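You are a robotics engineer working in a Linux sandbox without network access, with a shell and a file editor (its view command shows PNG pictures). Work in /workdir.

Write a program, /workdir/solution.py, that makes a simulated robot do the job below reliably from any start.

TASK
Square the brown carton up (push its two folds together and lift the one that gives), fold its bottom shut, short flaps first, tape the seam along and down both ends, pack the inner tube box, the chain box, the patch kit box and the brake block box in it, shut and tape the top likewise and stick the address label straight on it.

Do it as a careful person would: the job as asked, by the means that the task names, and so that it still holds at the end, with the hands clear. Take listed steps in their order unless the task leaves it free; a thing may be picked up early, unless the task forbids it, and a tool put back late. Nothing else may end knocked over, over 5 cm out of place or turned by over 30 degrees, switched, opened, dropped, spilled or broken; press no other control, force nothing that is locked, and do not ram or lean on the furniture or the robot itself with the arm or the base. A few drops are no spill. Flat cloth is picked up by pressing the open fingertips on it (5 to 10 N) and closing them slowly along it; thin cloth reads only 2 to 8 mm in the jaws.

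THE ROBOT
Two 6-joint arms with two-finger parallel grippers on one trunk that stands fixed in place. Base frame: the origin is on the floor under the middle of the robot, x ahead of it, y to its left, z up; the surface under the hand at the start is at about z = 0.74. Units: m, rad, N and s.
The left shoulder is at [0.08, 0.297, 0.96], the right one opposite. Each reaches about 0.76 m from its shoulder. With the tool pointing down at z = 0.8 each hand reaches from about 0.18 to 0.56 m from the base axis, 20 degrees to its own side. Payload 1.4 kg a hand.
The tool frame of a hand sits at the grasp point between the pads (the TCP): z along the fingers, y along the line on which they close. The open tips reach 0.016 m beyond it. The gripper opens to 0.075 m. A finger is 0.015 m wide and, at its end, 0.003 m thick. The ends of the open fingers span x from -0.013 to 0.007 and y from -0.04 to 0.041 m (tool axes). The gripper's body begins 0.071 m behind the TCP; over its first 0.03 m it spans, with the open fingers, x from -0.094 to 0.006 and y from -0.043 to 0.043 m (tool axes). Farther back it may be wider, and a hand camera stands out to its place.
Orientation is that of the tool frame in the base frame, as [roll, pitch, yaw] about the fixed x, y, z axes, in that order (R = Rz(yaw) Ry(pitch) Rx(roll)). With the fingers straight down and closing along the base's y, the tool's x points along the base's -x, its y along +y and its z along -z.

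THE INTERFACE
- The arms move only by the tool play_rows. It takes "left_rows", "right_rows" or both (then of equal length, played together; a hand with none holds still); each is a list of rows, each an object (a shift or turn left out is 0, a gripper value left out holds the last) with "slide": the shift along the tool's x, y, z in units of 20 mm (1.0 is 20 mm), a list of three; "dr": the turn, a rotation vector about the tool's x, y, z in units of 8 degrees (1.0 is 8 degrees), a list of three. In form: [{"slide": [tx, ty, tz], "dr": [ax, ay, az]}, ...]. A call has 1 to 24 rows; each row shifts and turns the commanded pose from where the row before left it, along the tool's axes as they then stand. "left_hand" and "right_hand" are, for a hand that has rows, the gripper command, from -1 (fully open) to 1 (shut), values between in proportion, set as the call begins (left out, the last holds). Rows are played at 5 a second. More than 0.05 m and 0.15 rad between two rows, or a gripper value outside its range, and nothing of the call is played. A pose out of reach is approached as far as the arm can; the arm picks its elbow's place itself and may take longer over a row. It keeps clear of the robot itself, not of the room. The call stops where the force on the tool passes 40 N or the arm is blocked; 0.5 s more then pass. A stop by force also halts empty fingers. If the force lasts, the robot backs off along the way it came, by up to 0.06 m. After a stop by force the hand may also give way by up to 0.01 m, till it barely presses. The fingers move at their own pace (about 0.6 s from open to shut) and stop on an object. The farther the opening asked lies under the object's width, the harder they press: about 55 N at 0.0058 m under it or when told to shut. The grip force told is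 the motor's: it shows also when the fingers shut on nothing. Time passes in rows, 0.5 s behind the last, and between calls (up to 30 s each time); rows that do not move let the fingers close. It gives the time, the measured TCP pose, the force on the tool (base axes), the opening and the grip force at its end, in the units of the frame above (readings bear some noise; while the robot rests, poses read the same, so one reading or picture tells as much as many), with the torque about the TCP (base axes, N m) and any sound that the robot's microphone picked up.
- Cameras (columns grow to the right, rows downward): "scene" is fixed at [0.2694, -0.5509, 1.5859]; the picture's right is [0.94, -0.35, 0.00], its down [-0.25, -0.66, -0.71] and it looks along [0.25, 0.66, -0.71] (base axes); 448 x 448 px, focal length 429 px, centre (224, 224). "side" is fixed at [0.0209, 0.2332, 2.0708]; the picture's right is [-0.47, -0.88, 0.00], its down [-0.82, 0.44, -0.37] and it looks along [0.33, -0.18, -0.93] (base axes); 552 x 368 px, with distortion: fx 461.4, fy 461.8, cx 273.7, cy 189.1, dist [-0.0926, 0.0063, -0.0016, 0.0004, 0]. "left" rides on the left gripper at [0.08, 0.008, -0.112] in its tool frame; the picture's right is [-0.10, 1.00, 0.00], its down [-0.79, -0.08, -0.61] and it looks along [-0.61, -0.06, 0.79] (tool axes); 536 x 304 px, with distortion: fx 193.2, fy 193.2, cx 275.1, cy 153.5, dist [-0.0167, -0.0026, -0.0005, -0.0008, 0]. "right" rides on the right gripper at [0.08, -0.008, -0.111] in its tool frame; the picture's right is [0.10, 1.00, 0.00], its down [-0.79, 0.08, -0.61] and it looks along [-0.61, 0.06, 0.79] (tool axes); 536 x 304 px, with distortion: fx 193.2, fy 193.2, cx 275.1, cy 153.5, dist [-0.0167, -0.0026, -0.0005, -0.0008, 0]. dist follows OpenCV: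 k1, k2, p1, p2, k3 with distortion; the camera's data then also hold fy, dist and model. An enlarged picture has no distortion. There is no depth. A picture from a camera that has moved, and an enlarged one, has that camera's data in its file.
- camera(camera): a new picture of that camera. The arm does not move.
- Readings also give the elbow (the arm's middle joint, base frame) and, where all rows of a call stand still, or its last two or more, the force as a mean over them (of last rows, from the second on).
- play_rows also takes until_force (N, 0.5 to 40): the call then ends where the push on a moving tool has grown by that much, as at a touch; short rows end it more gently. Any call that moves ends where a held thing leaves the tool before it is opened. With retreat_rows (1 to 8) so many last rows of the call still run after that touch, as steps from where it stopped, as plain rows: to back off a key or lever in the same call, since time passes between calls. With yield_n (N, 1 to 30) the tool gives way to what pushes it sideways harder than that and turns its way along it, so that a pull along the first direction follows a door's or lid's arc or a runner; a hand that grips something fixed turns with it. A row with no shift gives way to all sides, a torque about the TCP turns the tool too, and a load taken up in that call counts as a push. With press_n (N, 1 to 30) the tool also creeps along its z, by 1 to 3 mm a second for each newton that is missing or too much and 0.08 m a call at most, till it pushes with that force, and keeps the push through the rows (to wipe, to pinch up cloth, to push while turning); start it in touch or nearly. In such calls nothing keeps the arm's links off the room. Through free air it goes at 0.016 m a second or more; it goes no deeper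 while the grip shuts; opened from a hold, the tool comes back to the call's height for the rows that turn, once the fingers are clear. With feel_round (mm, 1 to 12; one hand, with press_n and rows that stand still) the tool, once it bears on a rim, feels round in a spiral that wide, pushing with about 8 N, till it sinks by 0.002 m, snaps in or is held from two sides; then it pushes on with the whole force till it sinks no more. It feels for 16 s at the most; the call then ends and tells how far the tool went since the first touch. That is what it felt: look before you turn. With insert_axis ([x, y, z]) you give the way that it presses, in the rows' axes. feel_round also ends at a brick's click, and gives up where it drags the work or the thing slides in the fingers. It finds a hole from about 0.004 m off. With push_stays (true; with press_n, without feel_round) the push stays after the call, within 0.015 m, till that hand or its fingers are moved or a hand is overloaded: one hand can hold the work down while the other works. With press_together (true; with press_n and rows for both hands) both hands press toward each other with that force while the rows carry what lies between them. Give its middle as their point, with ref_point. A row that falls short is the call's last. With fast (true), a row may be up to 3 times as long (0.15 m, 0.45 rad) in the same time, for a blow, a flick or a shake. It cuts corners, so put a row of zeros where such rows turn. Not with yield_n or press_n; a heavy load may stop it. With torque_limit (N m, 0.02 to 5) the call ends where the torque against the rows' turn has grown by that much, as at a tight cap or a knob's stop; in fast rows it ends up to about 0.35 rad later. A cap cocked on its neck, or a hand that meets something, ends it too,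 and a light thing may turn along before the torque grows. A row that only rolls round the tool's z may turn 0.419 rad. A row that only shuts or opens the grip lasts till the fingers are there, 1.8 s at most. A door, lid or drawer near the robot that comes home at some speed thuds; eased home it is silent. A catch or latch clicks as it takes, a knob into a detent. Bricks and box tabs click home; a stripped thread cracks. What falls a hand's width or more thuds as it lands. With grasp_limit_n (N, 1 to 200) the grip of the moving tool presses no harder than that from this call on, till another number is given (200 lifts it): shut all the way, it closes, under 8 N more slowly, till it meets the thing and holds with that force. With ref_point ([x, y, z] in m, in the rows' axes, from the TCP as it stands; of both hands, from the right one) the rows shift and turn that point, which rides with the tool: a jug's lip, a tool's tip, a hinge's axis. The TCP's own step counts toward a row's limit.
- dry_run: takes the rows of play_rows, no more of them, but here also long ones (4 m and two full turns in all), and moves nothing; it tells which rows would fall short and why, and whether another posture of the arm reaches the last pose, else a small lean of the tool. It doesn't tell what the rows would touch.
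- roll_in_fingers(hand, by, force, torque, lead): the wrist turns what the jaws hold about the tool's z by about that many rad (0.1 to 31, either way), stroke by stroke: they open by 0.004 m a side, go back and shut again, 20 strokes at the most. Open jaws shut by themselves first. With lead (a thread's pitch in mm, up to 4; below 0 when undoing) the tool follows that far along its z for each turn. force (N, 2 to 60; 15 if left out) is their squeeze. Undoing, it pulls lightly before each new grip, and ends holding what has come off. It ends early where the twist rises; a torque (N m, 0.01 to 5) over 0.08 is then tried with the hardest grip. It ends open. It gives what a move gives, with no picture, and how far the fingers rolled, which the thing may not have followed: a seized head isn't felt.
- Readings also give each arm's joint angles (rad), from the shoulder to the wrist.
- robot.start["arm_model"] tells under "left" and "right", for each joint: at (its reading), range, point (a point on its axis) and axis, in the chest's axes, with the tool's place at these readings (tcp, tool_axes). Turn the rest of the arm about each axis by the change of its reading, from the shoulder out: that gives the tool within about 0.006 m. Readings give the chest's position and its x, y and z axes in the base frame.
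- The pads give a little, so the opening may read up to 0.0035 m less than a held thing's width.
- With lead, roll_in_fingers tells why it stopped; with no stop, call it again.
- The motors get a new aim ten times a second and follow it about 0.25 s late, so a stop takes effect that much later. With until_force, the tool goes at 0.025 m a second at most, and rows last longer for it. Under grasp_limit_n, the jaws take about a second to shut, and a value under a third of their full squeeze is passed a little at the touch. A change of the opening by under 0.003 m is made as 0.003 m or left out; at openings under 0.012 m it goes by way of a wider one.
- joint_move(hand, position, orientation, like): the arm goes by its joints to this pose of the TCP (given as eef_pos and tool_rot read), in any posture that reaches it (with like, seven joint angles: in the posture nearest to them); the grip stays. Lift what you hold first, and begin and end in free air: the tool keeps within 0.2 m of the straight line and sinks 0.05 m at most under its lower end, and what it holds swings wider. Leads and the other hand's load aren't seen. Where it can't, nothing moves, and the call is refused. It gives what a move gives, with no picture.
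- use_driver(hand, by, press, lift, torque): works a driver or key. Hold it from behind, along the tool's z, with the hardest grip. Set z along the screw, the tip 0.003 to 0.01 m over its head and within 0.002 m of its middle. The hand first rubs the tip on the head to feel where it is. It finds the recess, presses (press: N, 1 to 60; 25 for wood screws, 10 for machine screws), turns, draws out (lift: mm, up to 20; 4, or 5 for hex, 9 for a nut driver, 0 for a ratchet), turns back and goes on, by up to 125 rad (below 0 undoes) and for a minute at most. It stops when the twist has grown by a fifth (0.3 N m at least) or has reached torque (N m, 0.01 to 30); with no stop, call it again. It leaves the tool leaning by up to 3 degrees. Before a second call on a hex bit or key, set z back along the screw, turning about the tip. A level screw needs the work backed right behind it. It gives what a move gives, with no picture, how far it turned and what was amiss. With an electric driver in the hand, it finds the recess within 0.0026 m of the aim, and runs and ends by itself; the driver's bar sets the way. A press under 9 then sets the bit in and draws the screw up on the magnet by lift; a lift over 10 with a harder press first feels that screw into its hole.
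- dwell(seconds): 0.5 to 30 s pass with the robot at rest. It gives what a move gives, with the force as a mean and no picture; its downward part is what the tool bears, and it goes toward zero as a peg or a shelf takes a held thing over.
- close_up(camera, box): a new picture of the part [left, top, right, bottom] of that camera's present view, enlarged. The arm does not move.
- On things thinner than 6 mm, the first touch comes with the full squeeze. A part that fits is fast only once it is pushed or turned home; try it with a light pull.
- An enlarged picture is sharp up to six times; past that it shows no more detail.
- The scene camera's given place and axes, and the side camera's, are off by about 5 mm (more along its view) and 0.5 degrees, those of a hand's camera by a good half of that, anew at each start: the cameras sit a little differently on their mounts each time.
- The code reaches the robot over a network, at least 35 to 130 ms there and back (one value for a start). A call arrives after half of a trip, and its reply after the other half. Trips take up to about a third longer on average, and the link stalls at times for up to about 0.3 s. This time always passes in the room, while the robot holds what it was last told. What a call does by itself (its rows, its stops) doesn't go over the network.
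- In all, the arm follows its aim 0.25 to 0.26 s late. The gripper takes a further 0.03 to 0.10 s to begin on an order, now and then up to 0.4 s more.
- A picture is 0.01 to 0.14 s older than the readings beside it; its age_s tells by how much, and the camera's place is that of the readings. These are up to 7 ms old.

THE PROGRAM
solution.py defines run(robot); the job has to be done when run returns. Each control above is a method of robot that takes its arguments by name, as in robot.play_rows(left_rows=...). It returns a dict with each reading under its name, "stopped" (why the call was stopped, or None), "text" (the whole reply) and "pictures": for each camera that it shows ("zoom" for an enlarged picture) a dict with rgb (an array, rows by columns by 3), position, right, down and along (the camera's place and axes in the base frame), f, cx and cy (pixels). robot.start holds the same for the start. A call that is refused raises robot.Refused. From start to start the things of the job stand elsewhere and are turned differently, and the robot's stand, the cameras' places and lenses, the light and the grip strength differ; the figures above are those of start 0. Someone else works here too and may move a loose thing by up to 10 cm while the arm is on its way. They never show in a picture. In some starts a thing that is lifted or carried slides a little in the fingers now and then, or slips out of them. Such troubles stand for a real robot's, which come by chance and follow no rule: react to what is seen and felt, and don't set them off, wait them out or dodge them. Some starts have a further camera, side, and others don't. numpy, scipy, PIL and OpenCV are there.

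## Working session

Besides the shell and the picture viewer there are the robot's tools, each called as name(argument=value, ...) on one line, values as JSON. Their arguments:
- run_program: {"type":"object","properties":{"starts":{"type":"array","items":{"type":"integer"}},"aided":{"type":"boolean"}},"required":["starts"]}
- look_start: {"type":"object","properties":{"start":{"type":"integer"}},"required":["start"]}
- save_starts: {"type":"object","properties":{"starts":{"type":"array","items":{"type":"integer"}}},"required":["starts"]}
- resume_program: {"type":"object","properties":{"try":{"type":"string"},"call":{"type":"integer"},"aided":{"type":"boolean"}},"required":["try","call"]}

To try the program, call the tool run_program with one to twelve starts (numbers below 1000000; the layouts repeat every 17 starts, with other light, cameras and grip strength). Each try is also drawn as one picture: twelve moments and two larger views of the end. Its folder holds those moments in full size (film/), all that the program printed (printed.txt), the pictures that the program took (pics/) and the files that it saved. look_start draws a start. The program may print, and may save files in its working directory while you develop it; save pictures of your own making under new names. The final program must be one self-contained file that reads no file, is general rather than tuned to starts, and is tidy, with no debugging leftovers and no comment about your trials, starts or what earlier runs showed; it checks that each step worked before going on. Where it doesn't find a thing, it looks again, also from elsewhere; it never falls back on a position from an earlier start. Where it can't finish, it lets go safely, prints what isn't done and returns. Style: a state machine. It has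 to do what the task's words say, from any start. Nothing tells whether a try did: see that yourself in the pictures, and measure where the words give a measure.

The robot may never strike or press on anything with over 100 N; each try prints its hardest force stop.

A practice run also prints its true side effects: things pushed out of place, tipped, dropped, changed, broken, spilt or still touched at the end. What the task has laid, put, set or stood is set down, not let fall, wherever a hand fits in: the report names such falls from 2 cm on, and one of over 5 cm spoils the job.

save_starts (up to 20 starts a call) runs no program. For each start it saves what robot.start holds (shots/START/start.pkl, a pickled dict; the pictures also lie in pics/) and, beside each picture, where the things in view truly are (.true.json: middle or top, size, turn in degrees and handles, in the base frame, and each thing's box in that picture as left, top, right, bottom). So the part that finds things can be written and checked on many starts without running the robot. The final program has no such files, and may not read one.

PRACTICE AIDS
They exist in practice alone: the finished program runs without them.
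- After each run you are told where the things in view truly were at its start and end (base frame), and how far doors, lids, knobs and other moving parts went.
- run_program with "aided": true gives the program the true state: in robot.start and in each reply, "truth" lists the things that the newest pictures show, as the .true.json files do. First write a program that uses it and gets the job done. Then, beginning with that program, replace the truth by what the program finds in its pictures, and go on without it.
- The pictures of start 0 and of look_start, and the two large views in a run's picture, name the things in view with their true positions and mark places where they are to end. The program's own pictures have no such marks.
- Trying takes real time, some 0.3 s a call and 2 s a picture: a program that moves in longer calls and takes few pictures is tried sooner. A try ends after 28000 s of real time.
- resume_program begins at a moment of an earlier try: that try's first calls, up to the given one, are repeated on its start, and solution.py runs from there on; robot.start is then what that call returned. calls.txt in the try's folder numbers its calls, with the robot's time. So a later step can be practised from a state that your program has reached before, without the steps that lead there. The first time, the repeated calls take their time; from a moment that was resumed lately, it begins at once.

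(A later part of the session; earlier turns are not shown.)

```bash
cd /workdir; wc -l src/*
```

```text
    79 src/00_head.py
   169 src/10_arm.py
   199 src/20_things.py
   173 src/30_plan.py
   436 src/35_holds.py
   160 src/40_motion.py
   205 src/50_vision.py
   292 src/55_eyes.py
   610 src/60_steps.py
  2323 total
```

```bash
cd /workdir; cat src/00_head.py src/10_arm.py src/20_things.py
```

```text
"""Squares up, folds, tapes, packs and labels a carton with two soft-jointed arms.

The file has five layers: arm geometry, models of the things on the table, posture
planning and motion, vision, and the state machine that does the job.
"""
from collections import Counter, namedtuple
from contextlib import suppress
from copy import copy
from functools import lru_cache

import cv2
import numpy as np
from scipy.optimize import least_squares
from scipy.spatial.transform import Rotation

DEG = np.pi / 180
TABLE = 0.74
AHEAD, LEFT, UP = np.eye(3)
ZERO = np.zeros(3)
DOWN = np.diag([-1.0, 1.0, -1.0])


class Trouble(Exception):
    """A step did not work out; the state machine decides what to do next."""


def vec(*parts):
    return np.array(parts, float)


def norm(v):
    return np.linalg.norm(v, axis=-1)


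def unit(v):
    return v / norm(v)[..., None]


def dot(a, b):
    return np.sum(a * b, axis=-1)


def rotation(vector):
    vector = np.asarray(vector, float)
    return Rotation.from_rotvec(vector.reshape(-1, 3)).as_matrix().reshape(vector.shape + (3,))


def rotation_vector(matrix):
    return Rotation.from_matrix(matrix).as_rotvec()


def turn(axis, degrees):
    return rotation(np.asarray(degrees, float)[..., None] * DEG * axis)


def heading(degrees):
    return turn(UP, degrees) @ AHEAD


def bearing(v):
    return np.arctan2(v[1], v[0]) / DEG


def wrap(degrees, period=360):
    return (degrees + period / 2) % period - period / 2


def axes_from(z, x):
    """The right-handed frame with this z axis and an x axis as near to x as can be."""
    z = unit(z)
    x = unit(x - z * dot(z, x)[..., None])
    return np.stack(np.broadcast_arrays(x, np.cross(z, x), z), -1)


def grid(*ranges):
    """Every combination of the ranges, as one flat array for each."""
    return [part.ravel() for part in np.meshgrid(*ranges, indexing='ij')]


# ---------------------------------------------------------------- arm geometry

LOWER = vec(-2.58, -1.536, 0.035, -1.536, -1.536, -2.059)
UPPER = vec(2.58, 2.059, 3.054, 1.536, 1.536, 2.059)
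UPPER_ARM, FOREARM, ELBOW_SET, WRIST_LINK = 0.264, 0.2523, 0.2402, 0.0741
WRIST_TO_TCP = vec(0.044, 0, 0.1662)
STIFFNESS = vec(250, 200, 200, 10, 11, 10)           # of the servos, N m / rad
FRICTION = vec(1.2, 2.0, 2.0, 0.3, 0.2, 0.2)         # N m
SAG = vec(0, 0.0004, 0.0014, 0.006, 0.006, 0)        # give that the motors cannot read, rad / N m
LEAD = vec(0.1, 0.25, 0.2, 0.9, 0.7, 0.7) * DEG      # command ahead of a moving joint, for friction
LEVERS = vec(0.4, 0.4, 0.4, 0.2, 0.2, 0.1)           # about how far each joint moves the hand, m / rad
OPEN = 0.075
TIP = vec(0, 0, 0.016)
TIP_CORNERS = np.array([[x, y, 0.016] for x in (0.006, -0.010) for y in (-0.003, 0.003)])

# Spheres (x, y, z, radius) that fill the hand, in tool axes; a finger's y counts from its pad.
FINGER_SPHERES = np.array([
    [0.002, 0.004, -0.004, 0.005], [-0.022, 0.003, -0.004, 0.005],
    [-0.002, 0.009, -0.024, 0.010], [-0.025, 0.008, -0.024, 0.009], [-0.043, 0.004, -0.024, 0.006],
    [-0.006, 0.013, -0.044, 0.014], [-0.035, 0.013, -0.044, 0.014], [-0.063, 0.005, -0.044, 0.007],
    [-0.010, 0.018, -0.060, 0.018], [-0.040, 0.018, -0.060, 0.018], [-0.080, 0.008, -0.062, 0.012]])
HAND_SPHERES = np.array(
    [[x, y, -0.086, 0.019] for x in (-0.078, -0.044, -0.01) for y in (-0.026, 0.026)]
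    + [[x, 0, -0.116, 0.009] for x in np.linspace(-0.002, 0.064, 7)]
    + [[-0.044, 0, -0.12, 0.033], [-0.044, 0, -0.16, 0.033], [0.086, 0, -0.12, 0.019]])
LINK_RADII = vec(0.032, 0.036, 0.05, 0.038, 0.044, 0.044, 0.044, 0.044, 0.046, 0.035, 0.035)

Chain = namedtuple('Chain', 'position axes joint_axes joint_points')
Aim = namedtuple('Aim', 'point axes at force', defaults=(ZERO, ZERO))
Aim.__doc__ = 'The tool point `at` is to lie at `point`, and push there with `force`.'


class Arm:
    """One arm: its kinematics, how its readings are off, and what it was last told."""

    def __init__(self, name):
        self.name = name
        self.side = 1 if name == 'left' else -1
        self.base = vec(0.06, 0.3 * self.side, 0.96)
        self.offset = np.zeros(6)       # true joint angles less their readings
        self.shift = np.zeros(3)        # true place of the arm less its nominal one
        self.opening = OPEN
        self.cargo = np.zeros((0, 4))   # spheres of what the hand carries, in tool axes
        self.weight = (0.0, ZERO)       # its weight and centre
        self.read = self.sent = self.wanted = self.aim = None
        self.lead = np.zeros(6)
        self.trim = np.zeros(6)

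    def chain(self, q):
        """Forward kinematics of the nominal arm, for any stack of joint vectors."""
        q = np.moveaxis(q, -1, 0)[..., None]
        out = np.cos(q[0]) * AHEAD + np.sin(q[0]) * LEFT
        across = np.cross(UP, out)

        def ray(angle):
            return out * np.sin(angle) + UP * np.cos(angle)

        shoulder = self.base + 0.02 * out
        elbow = shoulder + UPPER_ARM * ray(q[1])
        cuff = elbow + FOREARM * ray(q[1] + q[2] - ELBOW_SET)
        link = ray(q[1] + q[2] + q[3])
        wrist = cuff + WRIST_LINK * link
        under = np.cross(across, link)
        z = link * np.cos(q[4]) + across * np.sin(q[4])
        x = under * np.cos(q[5]) + np.cross(z, under) * np.sin(q[5])
        axes = np.stack([x, np.cross(z, x), z], -1)
        return Chain(wrist + axes @ WRIST_TO_TCP, axes,
                     np.stack([UP + 0 * out, across, across, across, -under, z], -2),
                     np.stack([self.base + 0 * out, shoulder, elbow, cuff, wrist, wrist], -2))

    def joints(self, position, axes):
        """Inverse kinematics of the nominal arm; out of reach, the elbow comes out straight."""
        reach = position - axes @ WRIST_TO_TCP - self.base
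        out = unit(reach * vec(1, 1, 0))
        across = np.cross(UP, out)
        x, z = axes[..., 0], axes[..., 2]
        pitch = (np.arctan2(dot(z, out), z[..., 2]) + 0.5) % (2 * np.pi) - 0.5
        link = out * np.sin(pitch)[..., None] + UP * np.cos(pitch)[..., None]
        under = np.cross(across, link)
        cuff = reach - WRIST_LINK * link
        far, high = dot(cuff, out) - 0.02, cuff[..., 2]
        bend = np.arccos(np.clip(
            (far ** 2 + high ** 2 - UPPER_ARM ** 2 - FOREARM ** 2) / (2 * UPPER_ARM * FOREARM), -1, 1))
        shoulder = np.arctan2(far, high) - np.arctan2(FOREARM * np.sin(bend), UPPER_ARM + FOREARM * np.cos(bend))
        return np.stack([np.arctan2(out[..., 1], out[..., 0]), shoulder, bend + ELBOW_SET,
                         pitch - shoulder - bend - ELBOW_SET, np.arcsin(np.clip(dot(z, across), -1, 1)),
                         np.arctan2(dot(np.cross(under, x), z), dot(under, x))], -1)

    def weight_torque(self, q):
        """The torque of the arm's own weight on each joint."""
        chain = self.chain(q)
        _, shoulder, elbow, cuff, wrist, _ = np.moveaxis(chain.joint_points, -2, 0)
        z = chain.axes[..., 2]
        centres = np.stack([shoulder, (shoulder + elbow) / 2, (elbow + cuff) / 2,
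                            wrist + 0.05 * chain.joint_axes[..., 4, :], wrist + 0.03 * z, wrist + 0.09 * z], -2)
        beyond = np.triu(np.ones((6, 6))) * vec(0, 1.47, 0.98, 0.47, 0.35, 0.6) * 9.81
        moment = beyond @ centres - beyond.sum(1)[:, None] * chain.joint_points
        return dot(chain.joint_axes, np.cross(UP, moment))

    def true_joints(self, reading):
        return reading + self.offset + SAG * self.weight_torque(reading)

    def reading_for(self, q):
        return q - self.offset - SAG * self.weight_torque(q)

    def solve(self, aim):
        return self.joints(aim.point - dot(aim.axes, aim.at[..., None, :]) - self.shift, aim.axes)

    def aim_of(self, q, at=ZERO):
        chain = self.chain(q)
        return Aim(chain.position + self.shift + chain.axes @ at, chain.axes, at)

    def raised(self):
        """The aim at which the hand is up and out of the way."""
        return self.aim_of(vec(0, -25, 80, 80, 0, 0) * DEG)

    def measured(self, at=ZERO):
        """Where a tool point truly is now."""
        return self.aim_of(self.true_joints(self.read), at)

    def levers(self, q, at):
        """Rows: how a tool point moves with each joint; also the torque of a push there."""
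        chain = self.chain(q)
        point = chain.position + dot(chain.axes, at[..., None, :])
        return np.cross(chain.joint_axes, point[..., None, :] - chain.joint_points)

    def load_torque(self, q):
        return self.levers(q, self.weight[1]) @ (self.weight[0] * UP)

    def command_for(self, aim):
        """The joint command under which the servos hold this aim, its push and the load."""
        q = self.solve(aim)
        torque = dot(self.levers(q, aim.at), aim.force[..., None, :]) + self.load_torque(q)
        return self.reading_for(q) + torque * (1 / STIFFNESS + SAG)

    def push(self, at=TIP):
        """The force with which a tool point pushes, from how far the joints trail their command."""
        q = self.true_joints(self.read)
        torque = STIFFNESS * (self.sent - self.read) - self.load_torque(q)
        return np.linalg.lstsq(self.levers(q, at) / FRICTION[:, None], torque / FRICTION, rcond=None)[0]

    def load(self, hold, spheres, weight, balance=ZERO):
        """Note a thing in the hand; the hold, its spheres and its point of balance are in the thing's frame."""
        self.cargo = np.c_[(spheres[:, :3] - hold.point) @ hold.axes + hold.at, spheres[:, 3]]
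        self.weight = (weight, (balance - hold.point) @ hold.axes + hold.at)

    def unload(self):
        self.cargo, self.weight = np.zeros((0, 4)), (0.0, ZERO)

    def spheres(self, q, opening=None):
        """Centres and radii of spheres that fill the arm, the hand and its cargo."""
        gap = vec(0, (self.opening if opening is None else opening) / 2, 0, 0)
        hand = np.vstack([FINGER_SPHERES + gap, (FINGER_SPHERES + gap) * vec(1, -1, 1, 1), HAND_SPHERES, self.cargo])
        chain = self.chain(q)
        _, shoulder, elbow, cuff, wrist, _ = np.moveaxis(chain.joint_points, -2, 0)
        motor = chain.joint_axes[..., 4, :]
        knuckle = elbow + 0.09 * np.cross(unit(cuff - elbow), chain.joint_axes[..., 1, :])
        links = [wrist + 0.03 * motor, wrist + 0.067 * motor, (wrist + cuff) / 2 + 0.037 * motor]
        links += [cuff + (knuckle - cuff) * part for part in (0, 0.2, 0.4, 0.6, 0.8)]
        links += [elbow + (shoulder - elbow) * part for part in (0, 0.3, 0.6)]
        centres = chain.position[..., None, :] + hand[:, :3] @ np.swapaxes(chain.axes, -1, -2)
        return np.concatenate([centres, np.stack(links, -2)], -2) + self.shift, np.r_[hand[:, 3], LINK_RADII]


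def joint_slack(command):
    """How far a joint command stays from the nearest stop or from a straight elbow."""
    return np.minimum(np.minimum(command - LOWER, UPPER - command).min(-1), command[..., 2] - ELBOW_SET - 0.2)


# ---------------------------------------------------------------- the things on the table

Block = namedtuple('Block', 'centre axes half margin', defaults=(0.0,))

BOARD = 0.0035                  # thickness of the card
LENGTH, WIDTH = 0.22, 0.16      # of the carton, inside
FLAP = 0.0795
SHORT_SIDES, LONG_SIDES = (0, 2), (1, 3)
TOP, BOTTOM = 1, -1


class Carton:
    """Four walls hinged into a tube, with a flap at both ends of each.

    Its x axis runs along the long walls and its z axis from bottom to top. The sides are
    numbered round z from the short wall at +x. The corner angle is 0 when flat, 90 when square.
    """

    def __init__(self, centre, axes, corner, flaps=None):
        self.centre, self.axes, self.corner = centre, axes, corner
        self.flaps = dict(flaps or {(side, end): 0.0 for side in range(4) for end in (TOP, BOTTOM)})

    def changed(self, centre=None, axes=None, corner=None, flaps=()):
        return Carton(self.centre if centre is None else centre, self.axes if axes is None else axes,
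                      self.corner if corner is None else corner, {**self.flaps, **dict(flaps)})

    def wall(self, side):
        """A wall as a block whose x axis points outward and whose z axis points to the top."""
        slant = heading(180 - self.corner)
        if side in SHORT_SIDES:
            middle, out, half = LENGTH / 2 * AHEAD, np.cross(slant, UP), vec(BOARD / 2, WIDTH / 2, 0.047)
        else:
            middle, out, half = WIDTH / 2 * slant, LEFT, vec(BOARD / 2, LENGTH / 2, 0.0507)
        sign = 1 if side < 2 else -1
        return Block(self.centre + sign * self.axes @ (middle + BOARD / 2 * out),
                     self.axes @ axes_from(UP, sign * out), half)

    def hinge(self, side, end):
        wall = self.wall(side)
        return wall.centre + end * wall.half[2] * wall.axes[:, 2]

    def flap(self, side, end, angle=None):
        """A flap as a block whose x axis points out of its outer face and whose z axis to its free edge."""
        wall = self.wall(side)
        axes = axes_from(end * wall.axes[:, 2], wall.axes[:, 0])
        axes = axes @ turn(LEFT, -(self.flaps[side, end] if angle is None else angle))
        return Block(self.hinge(side, end) + FLAP / 2 * axes[:, 2], axes,
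                     vec(BOARD / 2, wall.half[1] - 0.002, FLAP / 2))

    def blocks(self):
        return [self.wall(side) for side in range(4)] + [self.flap(*key) for key in self.flaps]

    def corners(self):
        return np.vstack([corners_of(block) for block in self.blocks()])

    def resting(self, gap=0.0):
        """The same carton with its lowest point this far over the table."""
        return self.changed(self.centre + (TABLE + gap - self.corners()[:, 2].min()) * UP)

    def at(self, place, course):
        """The same carton slid to a place on the table and turned so that it runs along this bearing."""
        return self.changed(vec(*place[:2], self.centre[2]), turn(UP, course - self.course()) @ self.axes)

    def tipped(self, angle):
        return self.changed(axes=turn(self.along(), angle) @ self.axes).resting()

    def toward(self, goal, part):
        return self.at(self.centre + (goal.centre - self.centre) * part,
                       self.course() + wrap(goal.course() - self.course()) * part)

    def bent(self, sides, angle):
        """The same carton with these of its upper flaps at another angle."""
        return self.changed(flaps={(side, self.upper_end()): angle for side in sides})

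    def squared(self):
        """The standing carton once its short flaps have pushed it square; both pairs of walls give alike."""
        return self.changed(axes=self.axes @ turn(UP, (90 - self.corner) / 2), corner=90) if self.upper_end() else self

    def course(self):
        return bearing(self.along()) % 360

    def left_side(self):
        """The short side that is nearer to the left arm."""
        return 0 if self.axes[:, 0] @ heading(110) > 0 else 2

    def along(self):
        """The direction of the long walls, toward the left arm."""
        return unit(self.axes[:, 0] * vec(1, 1, 0)) * (1 - self.left_side())

    def upper_end(self):
        """TOP or BOTTOM, or 0 while the carton lies on a wall."""
        return int(round(self.axes[2, 2]))

    def is_shut(self):
        return min(self.flaps[side, self.upper_end()] for side in LONG_SIDES) > 80

    def lid(self):
        """The outer face of the upper end once that is shut, with x along the seam."""
        return Block(self.centre + (0.0507 + BOARD / 2) * UP, axes_from(UP, self.along()),
                     vec(LENGTH / 2 + BOARD, WIDTH / 2 + BOARD, 0))

    def floor(self):
        """The inside of the shut bottom of the upright carton, with x along the seam."""
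        return Block(vec(*self.centre[:2], TABLE + 2 * BOARD), self.lid().axes, vec(LENGTH / 2, WIDTH / 2, 0))


def corners_of(block):
    return block.centre + (np.stack(grid(*[(-1, 1)] * 3), -1) * block.half) @ block.axes.T


def moved(thing, old, new):
    """A block that has gone along with something as that went from its old pose to its new one."""
    change = new.axes @ old.axes.T
    return thing._replace(centre=new.centre + change @ (thing.centre - old.centre), axes=change @ thing.axes)


def apart(a, b):
    """About how far the edges of a thing lie apart in two of its poses."""
    return norm(a.centre - b.centre) + 0.1 * norm(rotation_vector(a.axes.T @ b.axes))


# The tape gun's frame: x from the handle toward the roller, z along the roller.
GUN_HALF = vec(0.1535, 0.0625, 0.029)
GUN_WEIGHT = 2.2
ROLL, ROLL_RADIUS = vec(0.037, 0.01, 0), 0.053
ROLLER, ROLLER_RADIUS = vec(0.1415, -0.0495, 0), 0.012
HANDLE, HANDLE_HALF = vec(-0.088, -0.017, 0), vec(0.064, 0.011, 0.014)
GUN_SPHERES = np.array([[*(ROLL + 0.028 * heading(angle)), 0.027] for angle in range(0, 360, 60)]
                       + [[-0.135, -0.017, 0, 0.02], [-0.1, -0.017, 0, 0.02], [0.11, -0.03, 0, 0.024]])

# The boxes, as they are to lie in the frame of the carton's floor: two stacks of two.
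SLOTS = {'inner tube box': Block(vec(-0.048, 0, 0.021), np.eye(3), vec(0.055, 0.026, 0.021)),
         'chain box': Block(vec(0.059, 0, 0.015), np.eye(3), vec(0.044, 0.027, 0.015)),
         'patch kit box': Block(vec(-0.06, 0, 0.054), np.eye(3), vec(0.034, 0.02, 0.012)),
         'brake block box': Block(vec(0.059, 0, 0.045), np.eye(3), vec(0.03, 0.021, 0.015))}
BOX_WEIGHTS = dict(zip(SLOTS, (1.3, 2.5, 0.3, 0.5)))

# The label's frame: x along its long side, from the end that stands out of the feeder.
LABEL_HALF, LABEL_HEIGHT = vec(0.057, 0.038, 0.0002), TABLE + 0.075
FEEDER_HALF, SIGN_HALF = vec(0.059, 0.06, 0.036), vec(0.002, 0.21, 0.16)

LEVEL = np.eye(3)
ORIGIN = Block(ZERO, LEVEL, ZERO)
TABLE_SIZE = vec(0.65, 1.2)
TABLE_TOP = Block(vec(0.7, 0, TABLE - 0.1), LEVEL, vec(0.7, 1, 0.1), 0.003)
TRUNK = [Block(vec(0.02, 0, 0.825), LEVEL, vec(0.137, 0.45, 0.027), 0.015),
         Block(vec(0.02, 0, 0.875), LEVEL, vec(0.1, 0.37, 0.03), 0.015),
         Block(vec(-0.05, 0, 1.2), LEVEL, vec(0.027, 0.027, 0.5), 0.02)]
# Where things may stand before anything has been looked at: on the table, at its back and at its ends.
UNSEEN = TRUNK + [TABLE_TOP._replace(margin=0.1), Block(vec(0.8, 0, TABLE), LEVEL, vec(0.22, 1, 0.23)),
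                  Block(vec(0.7, 0.49, 1), LEVEL, vec(0.5, 0.1, 1)), Block(vec(0.7, -0.65, 1), LEVEL, vec(0.5, 0.1, 1))]


def gun_blocks(gun):
    parts = [Block(ROLL, turn(UP, angle), vec(0.05, 0.029, 0.029), 0.003) for angle in (0, 60, 120)]
    parts += [Block(vec(0.11, -0.028, 0), turn(UP, -30), vec(0.052, 0.018, 0.029), 0.003),
              Block(HANDLE, LEVEL, HANDLE_HALF, 0.002)]
    return [moved(part, ORIGIN, gun) for part in parts]


def blocks_of(name, thing):
    if name == 'carton':
        return thing.blocks()
    return gun_blocks(thing) if name == 'gun' else [thing._replace(margin=0.01 if name == 'sign' else 0.004)]


class World:
    """Where the things on the table were last seen, by name; what is held, packed or stuck on is left out."""

    def __init__(self):
        self.things = {}
        self.walls = []
        self.table_edge = None

    @property
    def carton(self):
        return self.things['carton']

    def all_but(self, *names):
        """The obstacles on and round the table, without these things."""
        return TRUNK + self.walls + [block for name, thing in self.things.items() if name not in names
                                     for block in blocks_of(name, thing)]

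    def clutter(self):
        return self.all_but('carton')

    def around(self):
        return [TABLE_TOP] + self.clutter()

    def everything(self):
        return [TABLE_TOP] + self.all_but()

    def has_room_for(self, carton, gap=0.012):
        """Whether the carton would stand firmly on the table and clear of everything else."""
        lattice = np.stack(grid((0,), np.linspace(-1, 1, 9), np.linspace(-1, 1, 4)), -1)
        points = np.vstack([block.centre + (lattice * block.half) @ block.axes.T for block in carton.blocks()])
        return points[:, 0].min() > self.table_edge - 0.02 and clearance(points, 0, self.clutter()) > gap
```

```bash
cd /workdir; cat src/30_plan.py src/40_motion.py
```

```text
# ---------------------------------------------------------------- posture planning

def clearance(centres, radii, blocks, others=None):
    """The least gap, less each block's margin, from a stack of sphere sets to blocks and other spheres."""
    least = np.full(centres.shape[:-2], 1.0)
    flat = centres.reshape(-1, 3).astype(np.float32)
    for block in blocks:
        outside = np.abs((flat - np.float32(block.centre)) @ np.float32(block.axes)) - np.float32(block.half)
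        x, y, z = outside.T
        gap = np.sqrt(np.maximum(x, 0) ** 2 + np.maximum(y, 0) ** 2 + np.maximum(z, 0) ** 2)
        gap += np.minimum(np.maximum(np.maximum(x, y), z), 0)
        least = np.minimum(least, (gap.reshape(centres.shape[:-1]) - radii).min(-1) - block.margin)
    if others is not None:
        places, sizes = np.float32(others[0]), np.float32(others[1])
        square = dot(flat, flat)[:, None] - 2 * flat @ places.T + dot(places, places)
        gap = (np.sqrt(np.maximum(square, 0)) - sizes).min(-1)
        least = np.minimum(least, (gap.reshape(centres.shape[:-1]) - radii).min(-1))
    return least


def room_of(arm, q, command, blocks, others, opening=None):
    """An arm's clearance as it truly stands, and as the robot reckons it from its commands."""
    true, radii = arm.spheres(q, opening)
    told = arm.spheres(command, opening)[0] - arm.shift
    return np.minimum(clearance(true, radii, blocks, others and (others.true, others.radii + 0.01)),
                      clearance(told, radii, TRUNK, others and (others.told, others.radii + 0.015)))


def all_attitudes():
    """Tool frames spread over every direction from straight down to a little over level."""
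    frames = []
    for lean in range(0, 106, 15):
        count = max(1, round(24 * np.sin(lean * DEG)))
        toward, roll = grid(np.arange(count) * 360 / count, np.arange(0, 360, 20))
        frames.append(turn(UP, toward) @ turn(LEFT, -lean) @ turn(UP, roll) @ DOWN)
    return np.concatenate(frames)


ATTITUDES = all_attitudes()
STEEP = ATTITUDES[ATTITUDES[:, 2, 2] < -0.85]
UNFIT = 50.0    # a plan that costs this much breaks a joint stop or runs into something

Sweep = namedtuple('Sweep', 'true told radii')
Stage = namedtuple('Stage', 'aims blocks cost others', defaults=(0.0, None))
Stage.__doc__ = 'One waypoint: a stack of aims to choose from, the obstacles then, and a cost for each aim.'


def touch_aims(point, direction, attitudes=ATTITUDES, force=0.0):
    """Aims that put the leading corner of the shut fingertips on a point, pushing along a direction."""
    corner = TIP_CORNERS[np.argmax(direction @ attitudes @ TIP_CORNERS.T, -1)]
    return Aim(point, attitudes, corner, force * direction)


def placed(aims, frame):
    """Aims that are given in a thing's own frame, in the base frame."""
    return Aim(frame.centre + aims.point @ frame.axes.T, frame.axes @ aims.axes, aims.at, aims.force @ frame.axes.T)


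def carried(aim, old, new):
    """An aim that has gone along with a thing from its old pose to its new one."""
    return placed(Aim((aim.point - old.centre) @ old.axes, old.axes.T @ aim.axes, aim.at, aim.force @ old.axes), new)


def pick(aims, index):
    count = max(len(aims.axes) if aims.axes.ndim == 3 else 1, len(np.atleast_2d(aims.point)))
    return Aim(*(np.broadcast_to(part, (count,) + shape)[index]
                 for part, shape in zip(aims, ((3,), (3, 3), (3,), (3,)))))


def stack(aims):
    return Aim(*map(np.array, zip(*aims)))


def sweep_of(arm, q, command, opening=None):
    (true, radii), (told, _) = arm.spheres(q, opening), arm.spheres(command, opening)
    return Sweep(true.reshape(-1, 3), told.reshape(-1, 3) - arm.shift, np.resize(radii, true.size // 3))


def swept(arm, aims, opening=None):
    """The spheres of an arm at all these aims together."""
    return sweep_of(arm, arm.solve(stack(aims)), arm.command_for(stack(aims)), opening)


def posture_costs(arm, stage, opening=None):
    """The joints for each aim of a stage, and a cost that grows near stops and obstacles."""
    q, command = np.atleast_2d(arm.solve(stage.aims), arm.command_for(stage.aims))
    slack = joint_slack(command)
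    cost = 15 * np.maximum(0.3 - slack, 0) ** 2 + UNFIT * (slack < 0.03) + stage.cost
    worth = np.argsort(cost)[:max(20, np.sum(cost < UNFIT))]
    gap = np.full(len(q), -0.05)
    gap[worth] = room_of(arm, q[worth], command[worth], stage.blocks, stage.others, opening)
    return q, cost + 4000 * np.maximum(0.015 - gap, 0) ** 2 + UNFIT * (gap < 0)


def way_cost(arm, aims, blocks, opening=None, others=None):
    costs = posture_costs(arm, Stage(stack(aims), blocks, 0, others), opening)[1]
    return costs.max() + costs.mean()


def choose(arm, stages, opening=None, rigid=False):
    """The cheapest smooth run of aims, one from each stage (if rigid, the same one), and its cost."""
    solved = [posture_costs(arm, stage, opening) for stage in stages]
    if rigid:
        costs = np.array(np.broadcast_arrays(*(cost for _, cost in solved)))
        total = costs.max(0) + costs.mean(0)
        return [pick(stage.aims, total.argmin()) for stage in stages], total.min()
    kept = [np.argsort(cost)[:400] for _, cost in solved]
    total, came_from = solved[0][1][kept[0]], []
    for i in range(1, len(stages)):
        before, after = solved[i - 1][0][kept[i - 1]], solved[i][0][kept[i]]
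        change = dot(before, before)[:, None] - 2 * before @ after.T + dot(after, after)
        options = total[:, None] + 3 * change + 6 * change ** 2
        came_from.append(options.argmin(0))
        total = options.min(0) + solved[i][1][kept[i]]
    route = [total.argmin()]
    for links in came_from[::-1]:
        route.insert(0, links[route[0]])
    return [pick(stage.aims, keep[i]) for stage, keep, i in zip(stages, kept, route)], total.min()


def best_of(plans, what):
    """The cheapest of some (plan, cost) pairs, provided that it can be carried out."""
    plan, cost = min(plans, key=lambda pair: pair[1])
    if cost >= UNFIT:
        raise Trouble(f'no posture serves to {what}')
    return plan


def search(options, rate, enough):
    """Rate (option, cost) pairs further, cheapest first, until one adds little enough; give the best pair."""
    best = (None, np.inf)
    for option, cost in sorted(options, key=lambda pair: pair[1])[:30]:
        if best[1] <= cost + enough or best[0] and cost >= UNFIT:
            break
        plan, more = rate(option)
        best = min(best, (plan, cost + more), key=lambda pair: pair[1])
    return best


def find_route(arm, start, goal, blocks, others):
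    """Joint vectors that lead through free air from one posture to another."""
    def room(q):
        return room_of(arm, q, q - arm.offset, blocks, others)

    def free(a, b, count=13):
        """Whether the straight way in joint space keeps its distance; less will do near an end that has less."""
        a, b = np.broadcast_arrays(a, b)
        part = np.linspace(0, 1, count)
        gaps = room(a[..., None, :] + (b - a)[..., None, :] * part[:, None])
        span = norm((b - a) * LEVERS)[..., None]
        needed = [np.maximum(gap + 0.06 * away, np.minimum(gap + 0.3 * away, 0.004)) - 0.002
                  for gap, away in ((gaps[..., :1], span * part), (gaps[..., -1:], span * (1 - part)))]
        return np.all(gaps >= np.minimum(0.012, np.minimum(*needed)), -1)

    def routes():
        yield [goal]
        random = np.random.default_rng(0)
        for spread in (0.03, 0.07, 0.14, 0.22):
            stops = start + (goal - start) * random.beta(0.6, 0.6, (500, 1)) + random.normal(0, spread, (500, 6)) / LEVERS
            stops = stops[joint_slack(arm.reading_for(stops)) > 0.1]
            stops = stops[(room(stops) > 0.02) & (stops[:, 1:4].sum(1) > 0.3)][:150]
            stops = stops[np.argsort(norm((stops - start) * LEVERS) + norm((stops - goal) * LEVERS))]
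            from_start, to_goal = free(start, stops), free(stops, goal)
            yield from ([stop, goal] for stop in stops[from_start & to_goal])
            for first in stops[from_start][:12]:
                yield from ([first, second, goal] for second in stops[to_goal][:25][free(first, stops[to_goal][:25])][:3])

    for route in routes():
        if all(free(a, b, 3 + int(norm((b - a) * LEVERS) / 0.003)) for a, b in zip([start] + route, route)):
            return route
    raise Trouble(f'the {arm.name} arm has no free way')


# ---------------------------------------------------------------- motion

def shifted(aim, shift, force=ZERO):
    return aim._replace(point=aim.point + shift, force=force)


def blend(a, b, part):
    """The aim that lies this part of the way from a to b, with b's tool point going straight."""
    start = a.point + a.axes @ (b.at - a.at)
    return Aim(start + (b.point - start) * part, a.axes @ rotation(rotation_vector(a.axes.T @ b.axes) * part),
               b.at, a.force + (b.force - a.force) * part)


class Hands:
    """Turns aims in true coordinates into rows for the robot, and keeps track of the replies."""

    def __init__(self, robot):
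        self.robot = robot
        self.left, self.right = self.arms = Arm('left'), Arm('right')
        self.reply = None
        self.note(robot.start)
        for arm in self.arms:
            self.restart(arm)

    def other(self, arm):
        return self.right if arm is self.left else self.left

    def note(self, reply):
        self.reply = reply
        for arm in self.arms:
            axes = Rotation.from_euler('xyz', reply[arm.name + '_tool_rot']).as_matrix()
            arm.read = arm.joints(np.array(reply[arm.name + '_eef_pos']), axes)

    def width(self, arm):
        return self.reply[arm.name + '_gripper_width']

    @staticmethod
    def restart(arm):
        """Take the measured pose as the commanded one, as the robot does after a stop."""
        arm.sent = arm.wanted = arm.read
        arm.aim = arm.measured()
        arm.lead, arm.trim = np.zeros(6), np.zeros(6)

    def hold_still(self, arm):
        """Command the pose that the arm has come to, since after a fault the last command is not known."""
        with suppress(self.robot.Refused):
            self.note(self.robot.joint_move(hand=arm.name, position=list(self.reply[arm.name + '_eef_pos']),
                                            orientation=list(self.reply[arm.name + '_tool_rot'])))
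        self.restart(arm)

    @staticmethod
    def row(arm, aim):
        """The row that takes an arm on to the next aim."""
        wanted = arm.command_for(aim)
        arm.trim = arm.trim * np.exp(-np.abs(wanted + arm.trim - arm.wanted).max() / 0.5)
        wanted = wanted + arm.trim
        arm.lead = np.clip(arm.lead + 5 * (wanted - arm.wanted), -LEAD, LEAD)
        sent = np.clip(wanted + arm.lead, LOWER + 0.01, UPPER - 0.01)
        old, new = arm.chain(arm.sent), arm.chain(sent)
        arm.aim, arm.wanted, arm.sent = aim, wanted, sent
        return {'slide': ((new.position - old.position) @ old.axes / 0.02).tolist(),
                'dr': (rotation_vector(old.axes.T @ new.axes) / (8 * DEG)).tolist()}

    def move(self, paths, step=0.025, grip=None, rest=0, **options):
        """Take the arms through their aims side by side, at most `step` metres a row."""
        grip = grip or {}
        paths = {arm: path if isinstance(path, list) else [path] for arm, path in paths.items()}
        paths = {**{arm: [arm.aim] for arm in grip}, **paths}
        ways = {arm: [arm.aim] for arm in paths}
        for i in range(max(map(len, paths.values()))):
            goals = {arm: path[min(i, len(path) - 1)] for arm, path in paths.items()}
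            count = 1
            for arm, goal in goals.items():
                old = arm.chain(arm.command_for(ways[arm][-1]) if i else arm.sent)
                new = arm.chain(arm.command_for(goal) + (0 if i else arm.trim + arm.lead))
                angle = norm(rotation_vector(old.axes.T @ new.axes))
                count = max(count, int(np.ceil(max(norm(new.position - old.position) / step,
                                                   angle / min(0.085, 7 * step)))))
            for arm, goal in goals.items():
                ways[arm] += [blend(ways[arm][-1], goal, k / count) for k in range(1, count + 1)]
        ways = {arm: way[1:] + way[-1:] * rest for arm, way in ways.items()}
        for arm, opening in grip.items():
            arm.opening = opening
            options[arm.name + '_hand'] = float(np.clip(1 - 2 * opening / OPEN, -1, 1))
        for first in range(0, max(map(len, ways.values())), 24):
            rows = {arm.name + '_rows': [self.row(arm, aim) for aim in way[first:first + 24]]
                    for arm, way in ways.items()}
            try:
                self.note(self.robot.play_rows(**rows, **options))
                fault = self.reply['stopped'] or ('out of reach' in self.reply['text'] and 'out of reach')
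            except self.robot.Refused as refusal:
                fault = refusal
            if fault:
                for arm in self.arms:
                    self.hold_still(arm)
                raise Trouble(f'a move was cut short: {fault}')

    def settle(self, *arms, within=0.0015, tries=3):
        """Trim away what friction has left between the aim and the tool, except along its push."""
        for _ in range(tries):
            unsettled = []
            for arm in arms:
                q = arm.solve(arm.aim)
                levers = arm.levers(q, arm.aim.at)
                error = q - arm.true_joints(arm.read) + SAG * (levers @ arm.aim.force + arm.load_torque(q))
                if arm.aim.force.any():
                    along = levers @ arm.aim.force
                    error -= along / STIFFNESS * (along @ error) / (along @ (along / STIFFNESS))
                if norm(error @ levers) > within or np.abs(error).max() > 10 * within:
                    arm.trim = arm.trim + 0.8 * np.clip(error, -0.04, 0.04)
                    unsettled.append(arm)
            if not unsettled:
                return
            self.move({arm: arm.aim for arm in unsettled})

    def grip(self, arm, opening, force=200):
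        """Open or shut the jaws where they are, and give the width that they come to."""
        self.move({}, grip={arm: opening}, rest=3 if force == 200 else 7, grasp_limit_n=force)
        return self.width(arm)

    def feel_table(self, aims):
        """Set shut fingertips on the table; give, for each hand, by how much its height reads too great."""
        def lowest(aim):
            return (aim.point + (TIP_CORNERS - aim.at) @ aim.axes.T)[:, 2].min() - TABLE

        aims = {arm: shifted(aim, -lowest(aim) * UP) for arm, aim in aims.items()}
        self.move({arm: [shifted(aim, 0.006 * UP), shifted(aim, -0.003 * UP, -3 * UP), shifted(aim, -0.002 * UP, -UP)]
                   for arm, aim in aims.items()}, step=0.008)
        heights = {arm: lowest(arm.measured()) for arm in aims}
        self.move({arm: shifted(aim, (heights[arm] + 0.004) * UP) for arm, aim in aims.items()})
        return heights

    def draw_back(self, point, blocks):
        """Ease each hand that is close to something back along its fingers, and away from a point."""
        for arm in self.arms:
            if clearance(*arm.spheres(arm.true_joints(arm.read)), blocks) < 0.015:
                away = 0.015 * unit(arm.aim.point - point) + 0.01 * UP - 0.035 * arm.aim.axes[:, 2] * (len(arm.cargo) == 0)
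                self.move({arm: [shifted(arm.aim, ZERO), shifted(arm.aim, away)]}, step=0.01)

    def spheres_of_other(self, arm):
        other = self.other(arm)
        return sweep_of(other, other.true_joints(other.read), other.sent)

    def travel(self, arm, goal, blocks, opening=None, rest=0):
        """Take one arm through free air to an aim; the jaws narrow before it sets out, or widen when it is there."""
        if opening is not None and opening < arm.opening:
            self.grip(arm, opening)
        q, path = arm.solve(arm.aim), []
        if room_of(arm, arm.solve(goal), arm.command_for(goal), [], self.spheres_of_other(arm)) < -0.008:
            raise Trouble(f'the {arm.name} arm would run into the robot')
        for stop in find_route(arm, q, arm.solve(goal), blocks, self.spheres_of_other(arm)):
            count = int(np.ceil(np.abs(stop - q).max() / 0.17 + 1e-9))
            path += [arm.aim_of(q + (stop - q) * k / count) for k in range(1, count + 1)]
            q = stop
        if norm(arm.command_for(goal) - arm.command_for(arm.aim)) > 1e-4:
            self.move({arm: path[:-1] + [goal]}, step=0.04, rest=rest)
        if opening is not None and opening > arm.opening:
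            self.grip(arm, opening)
```

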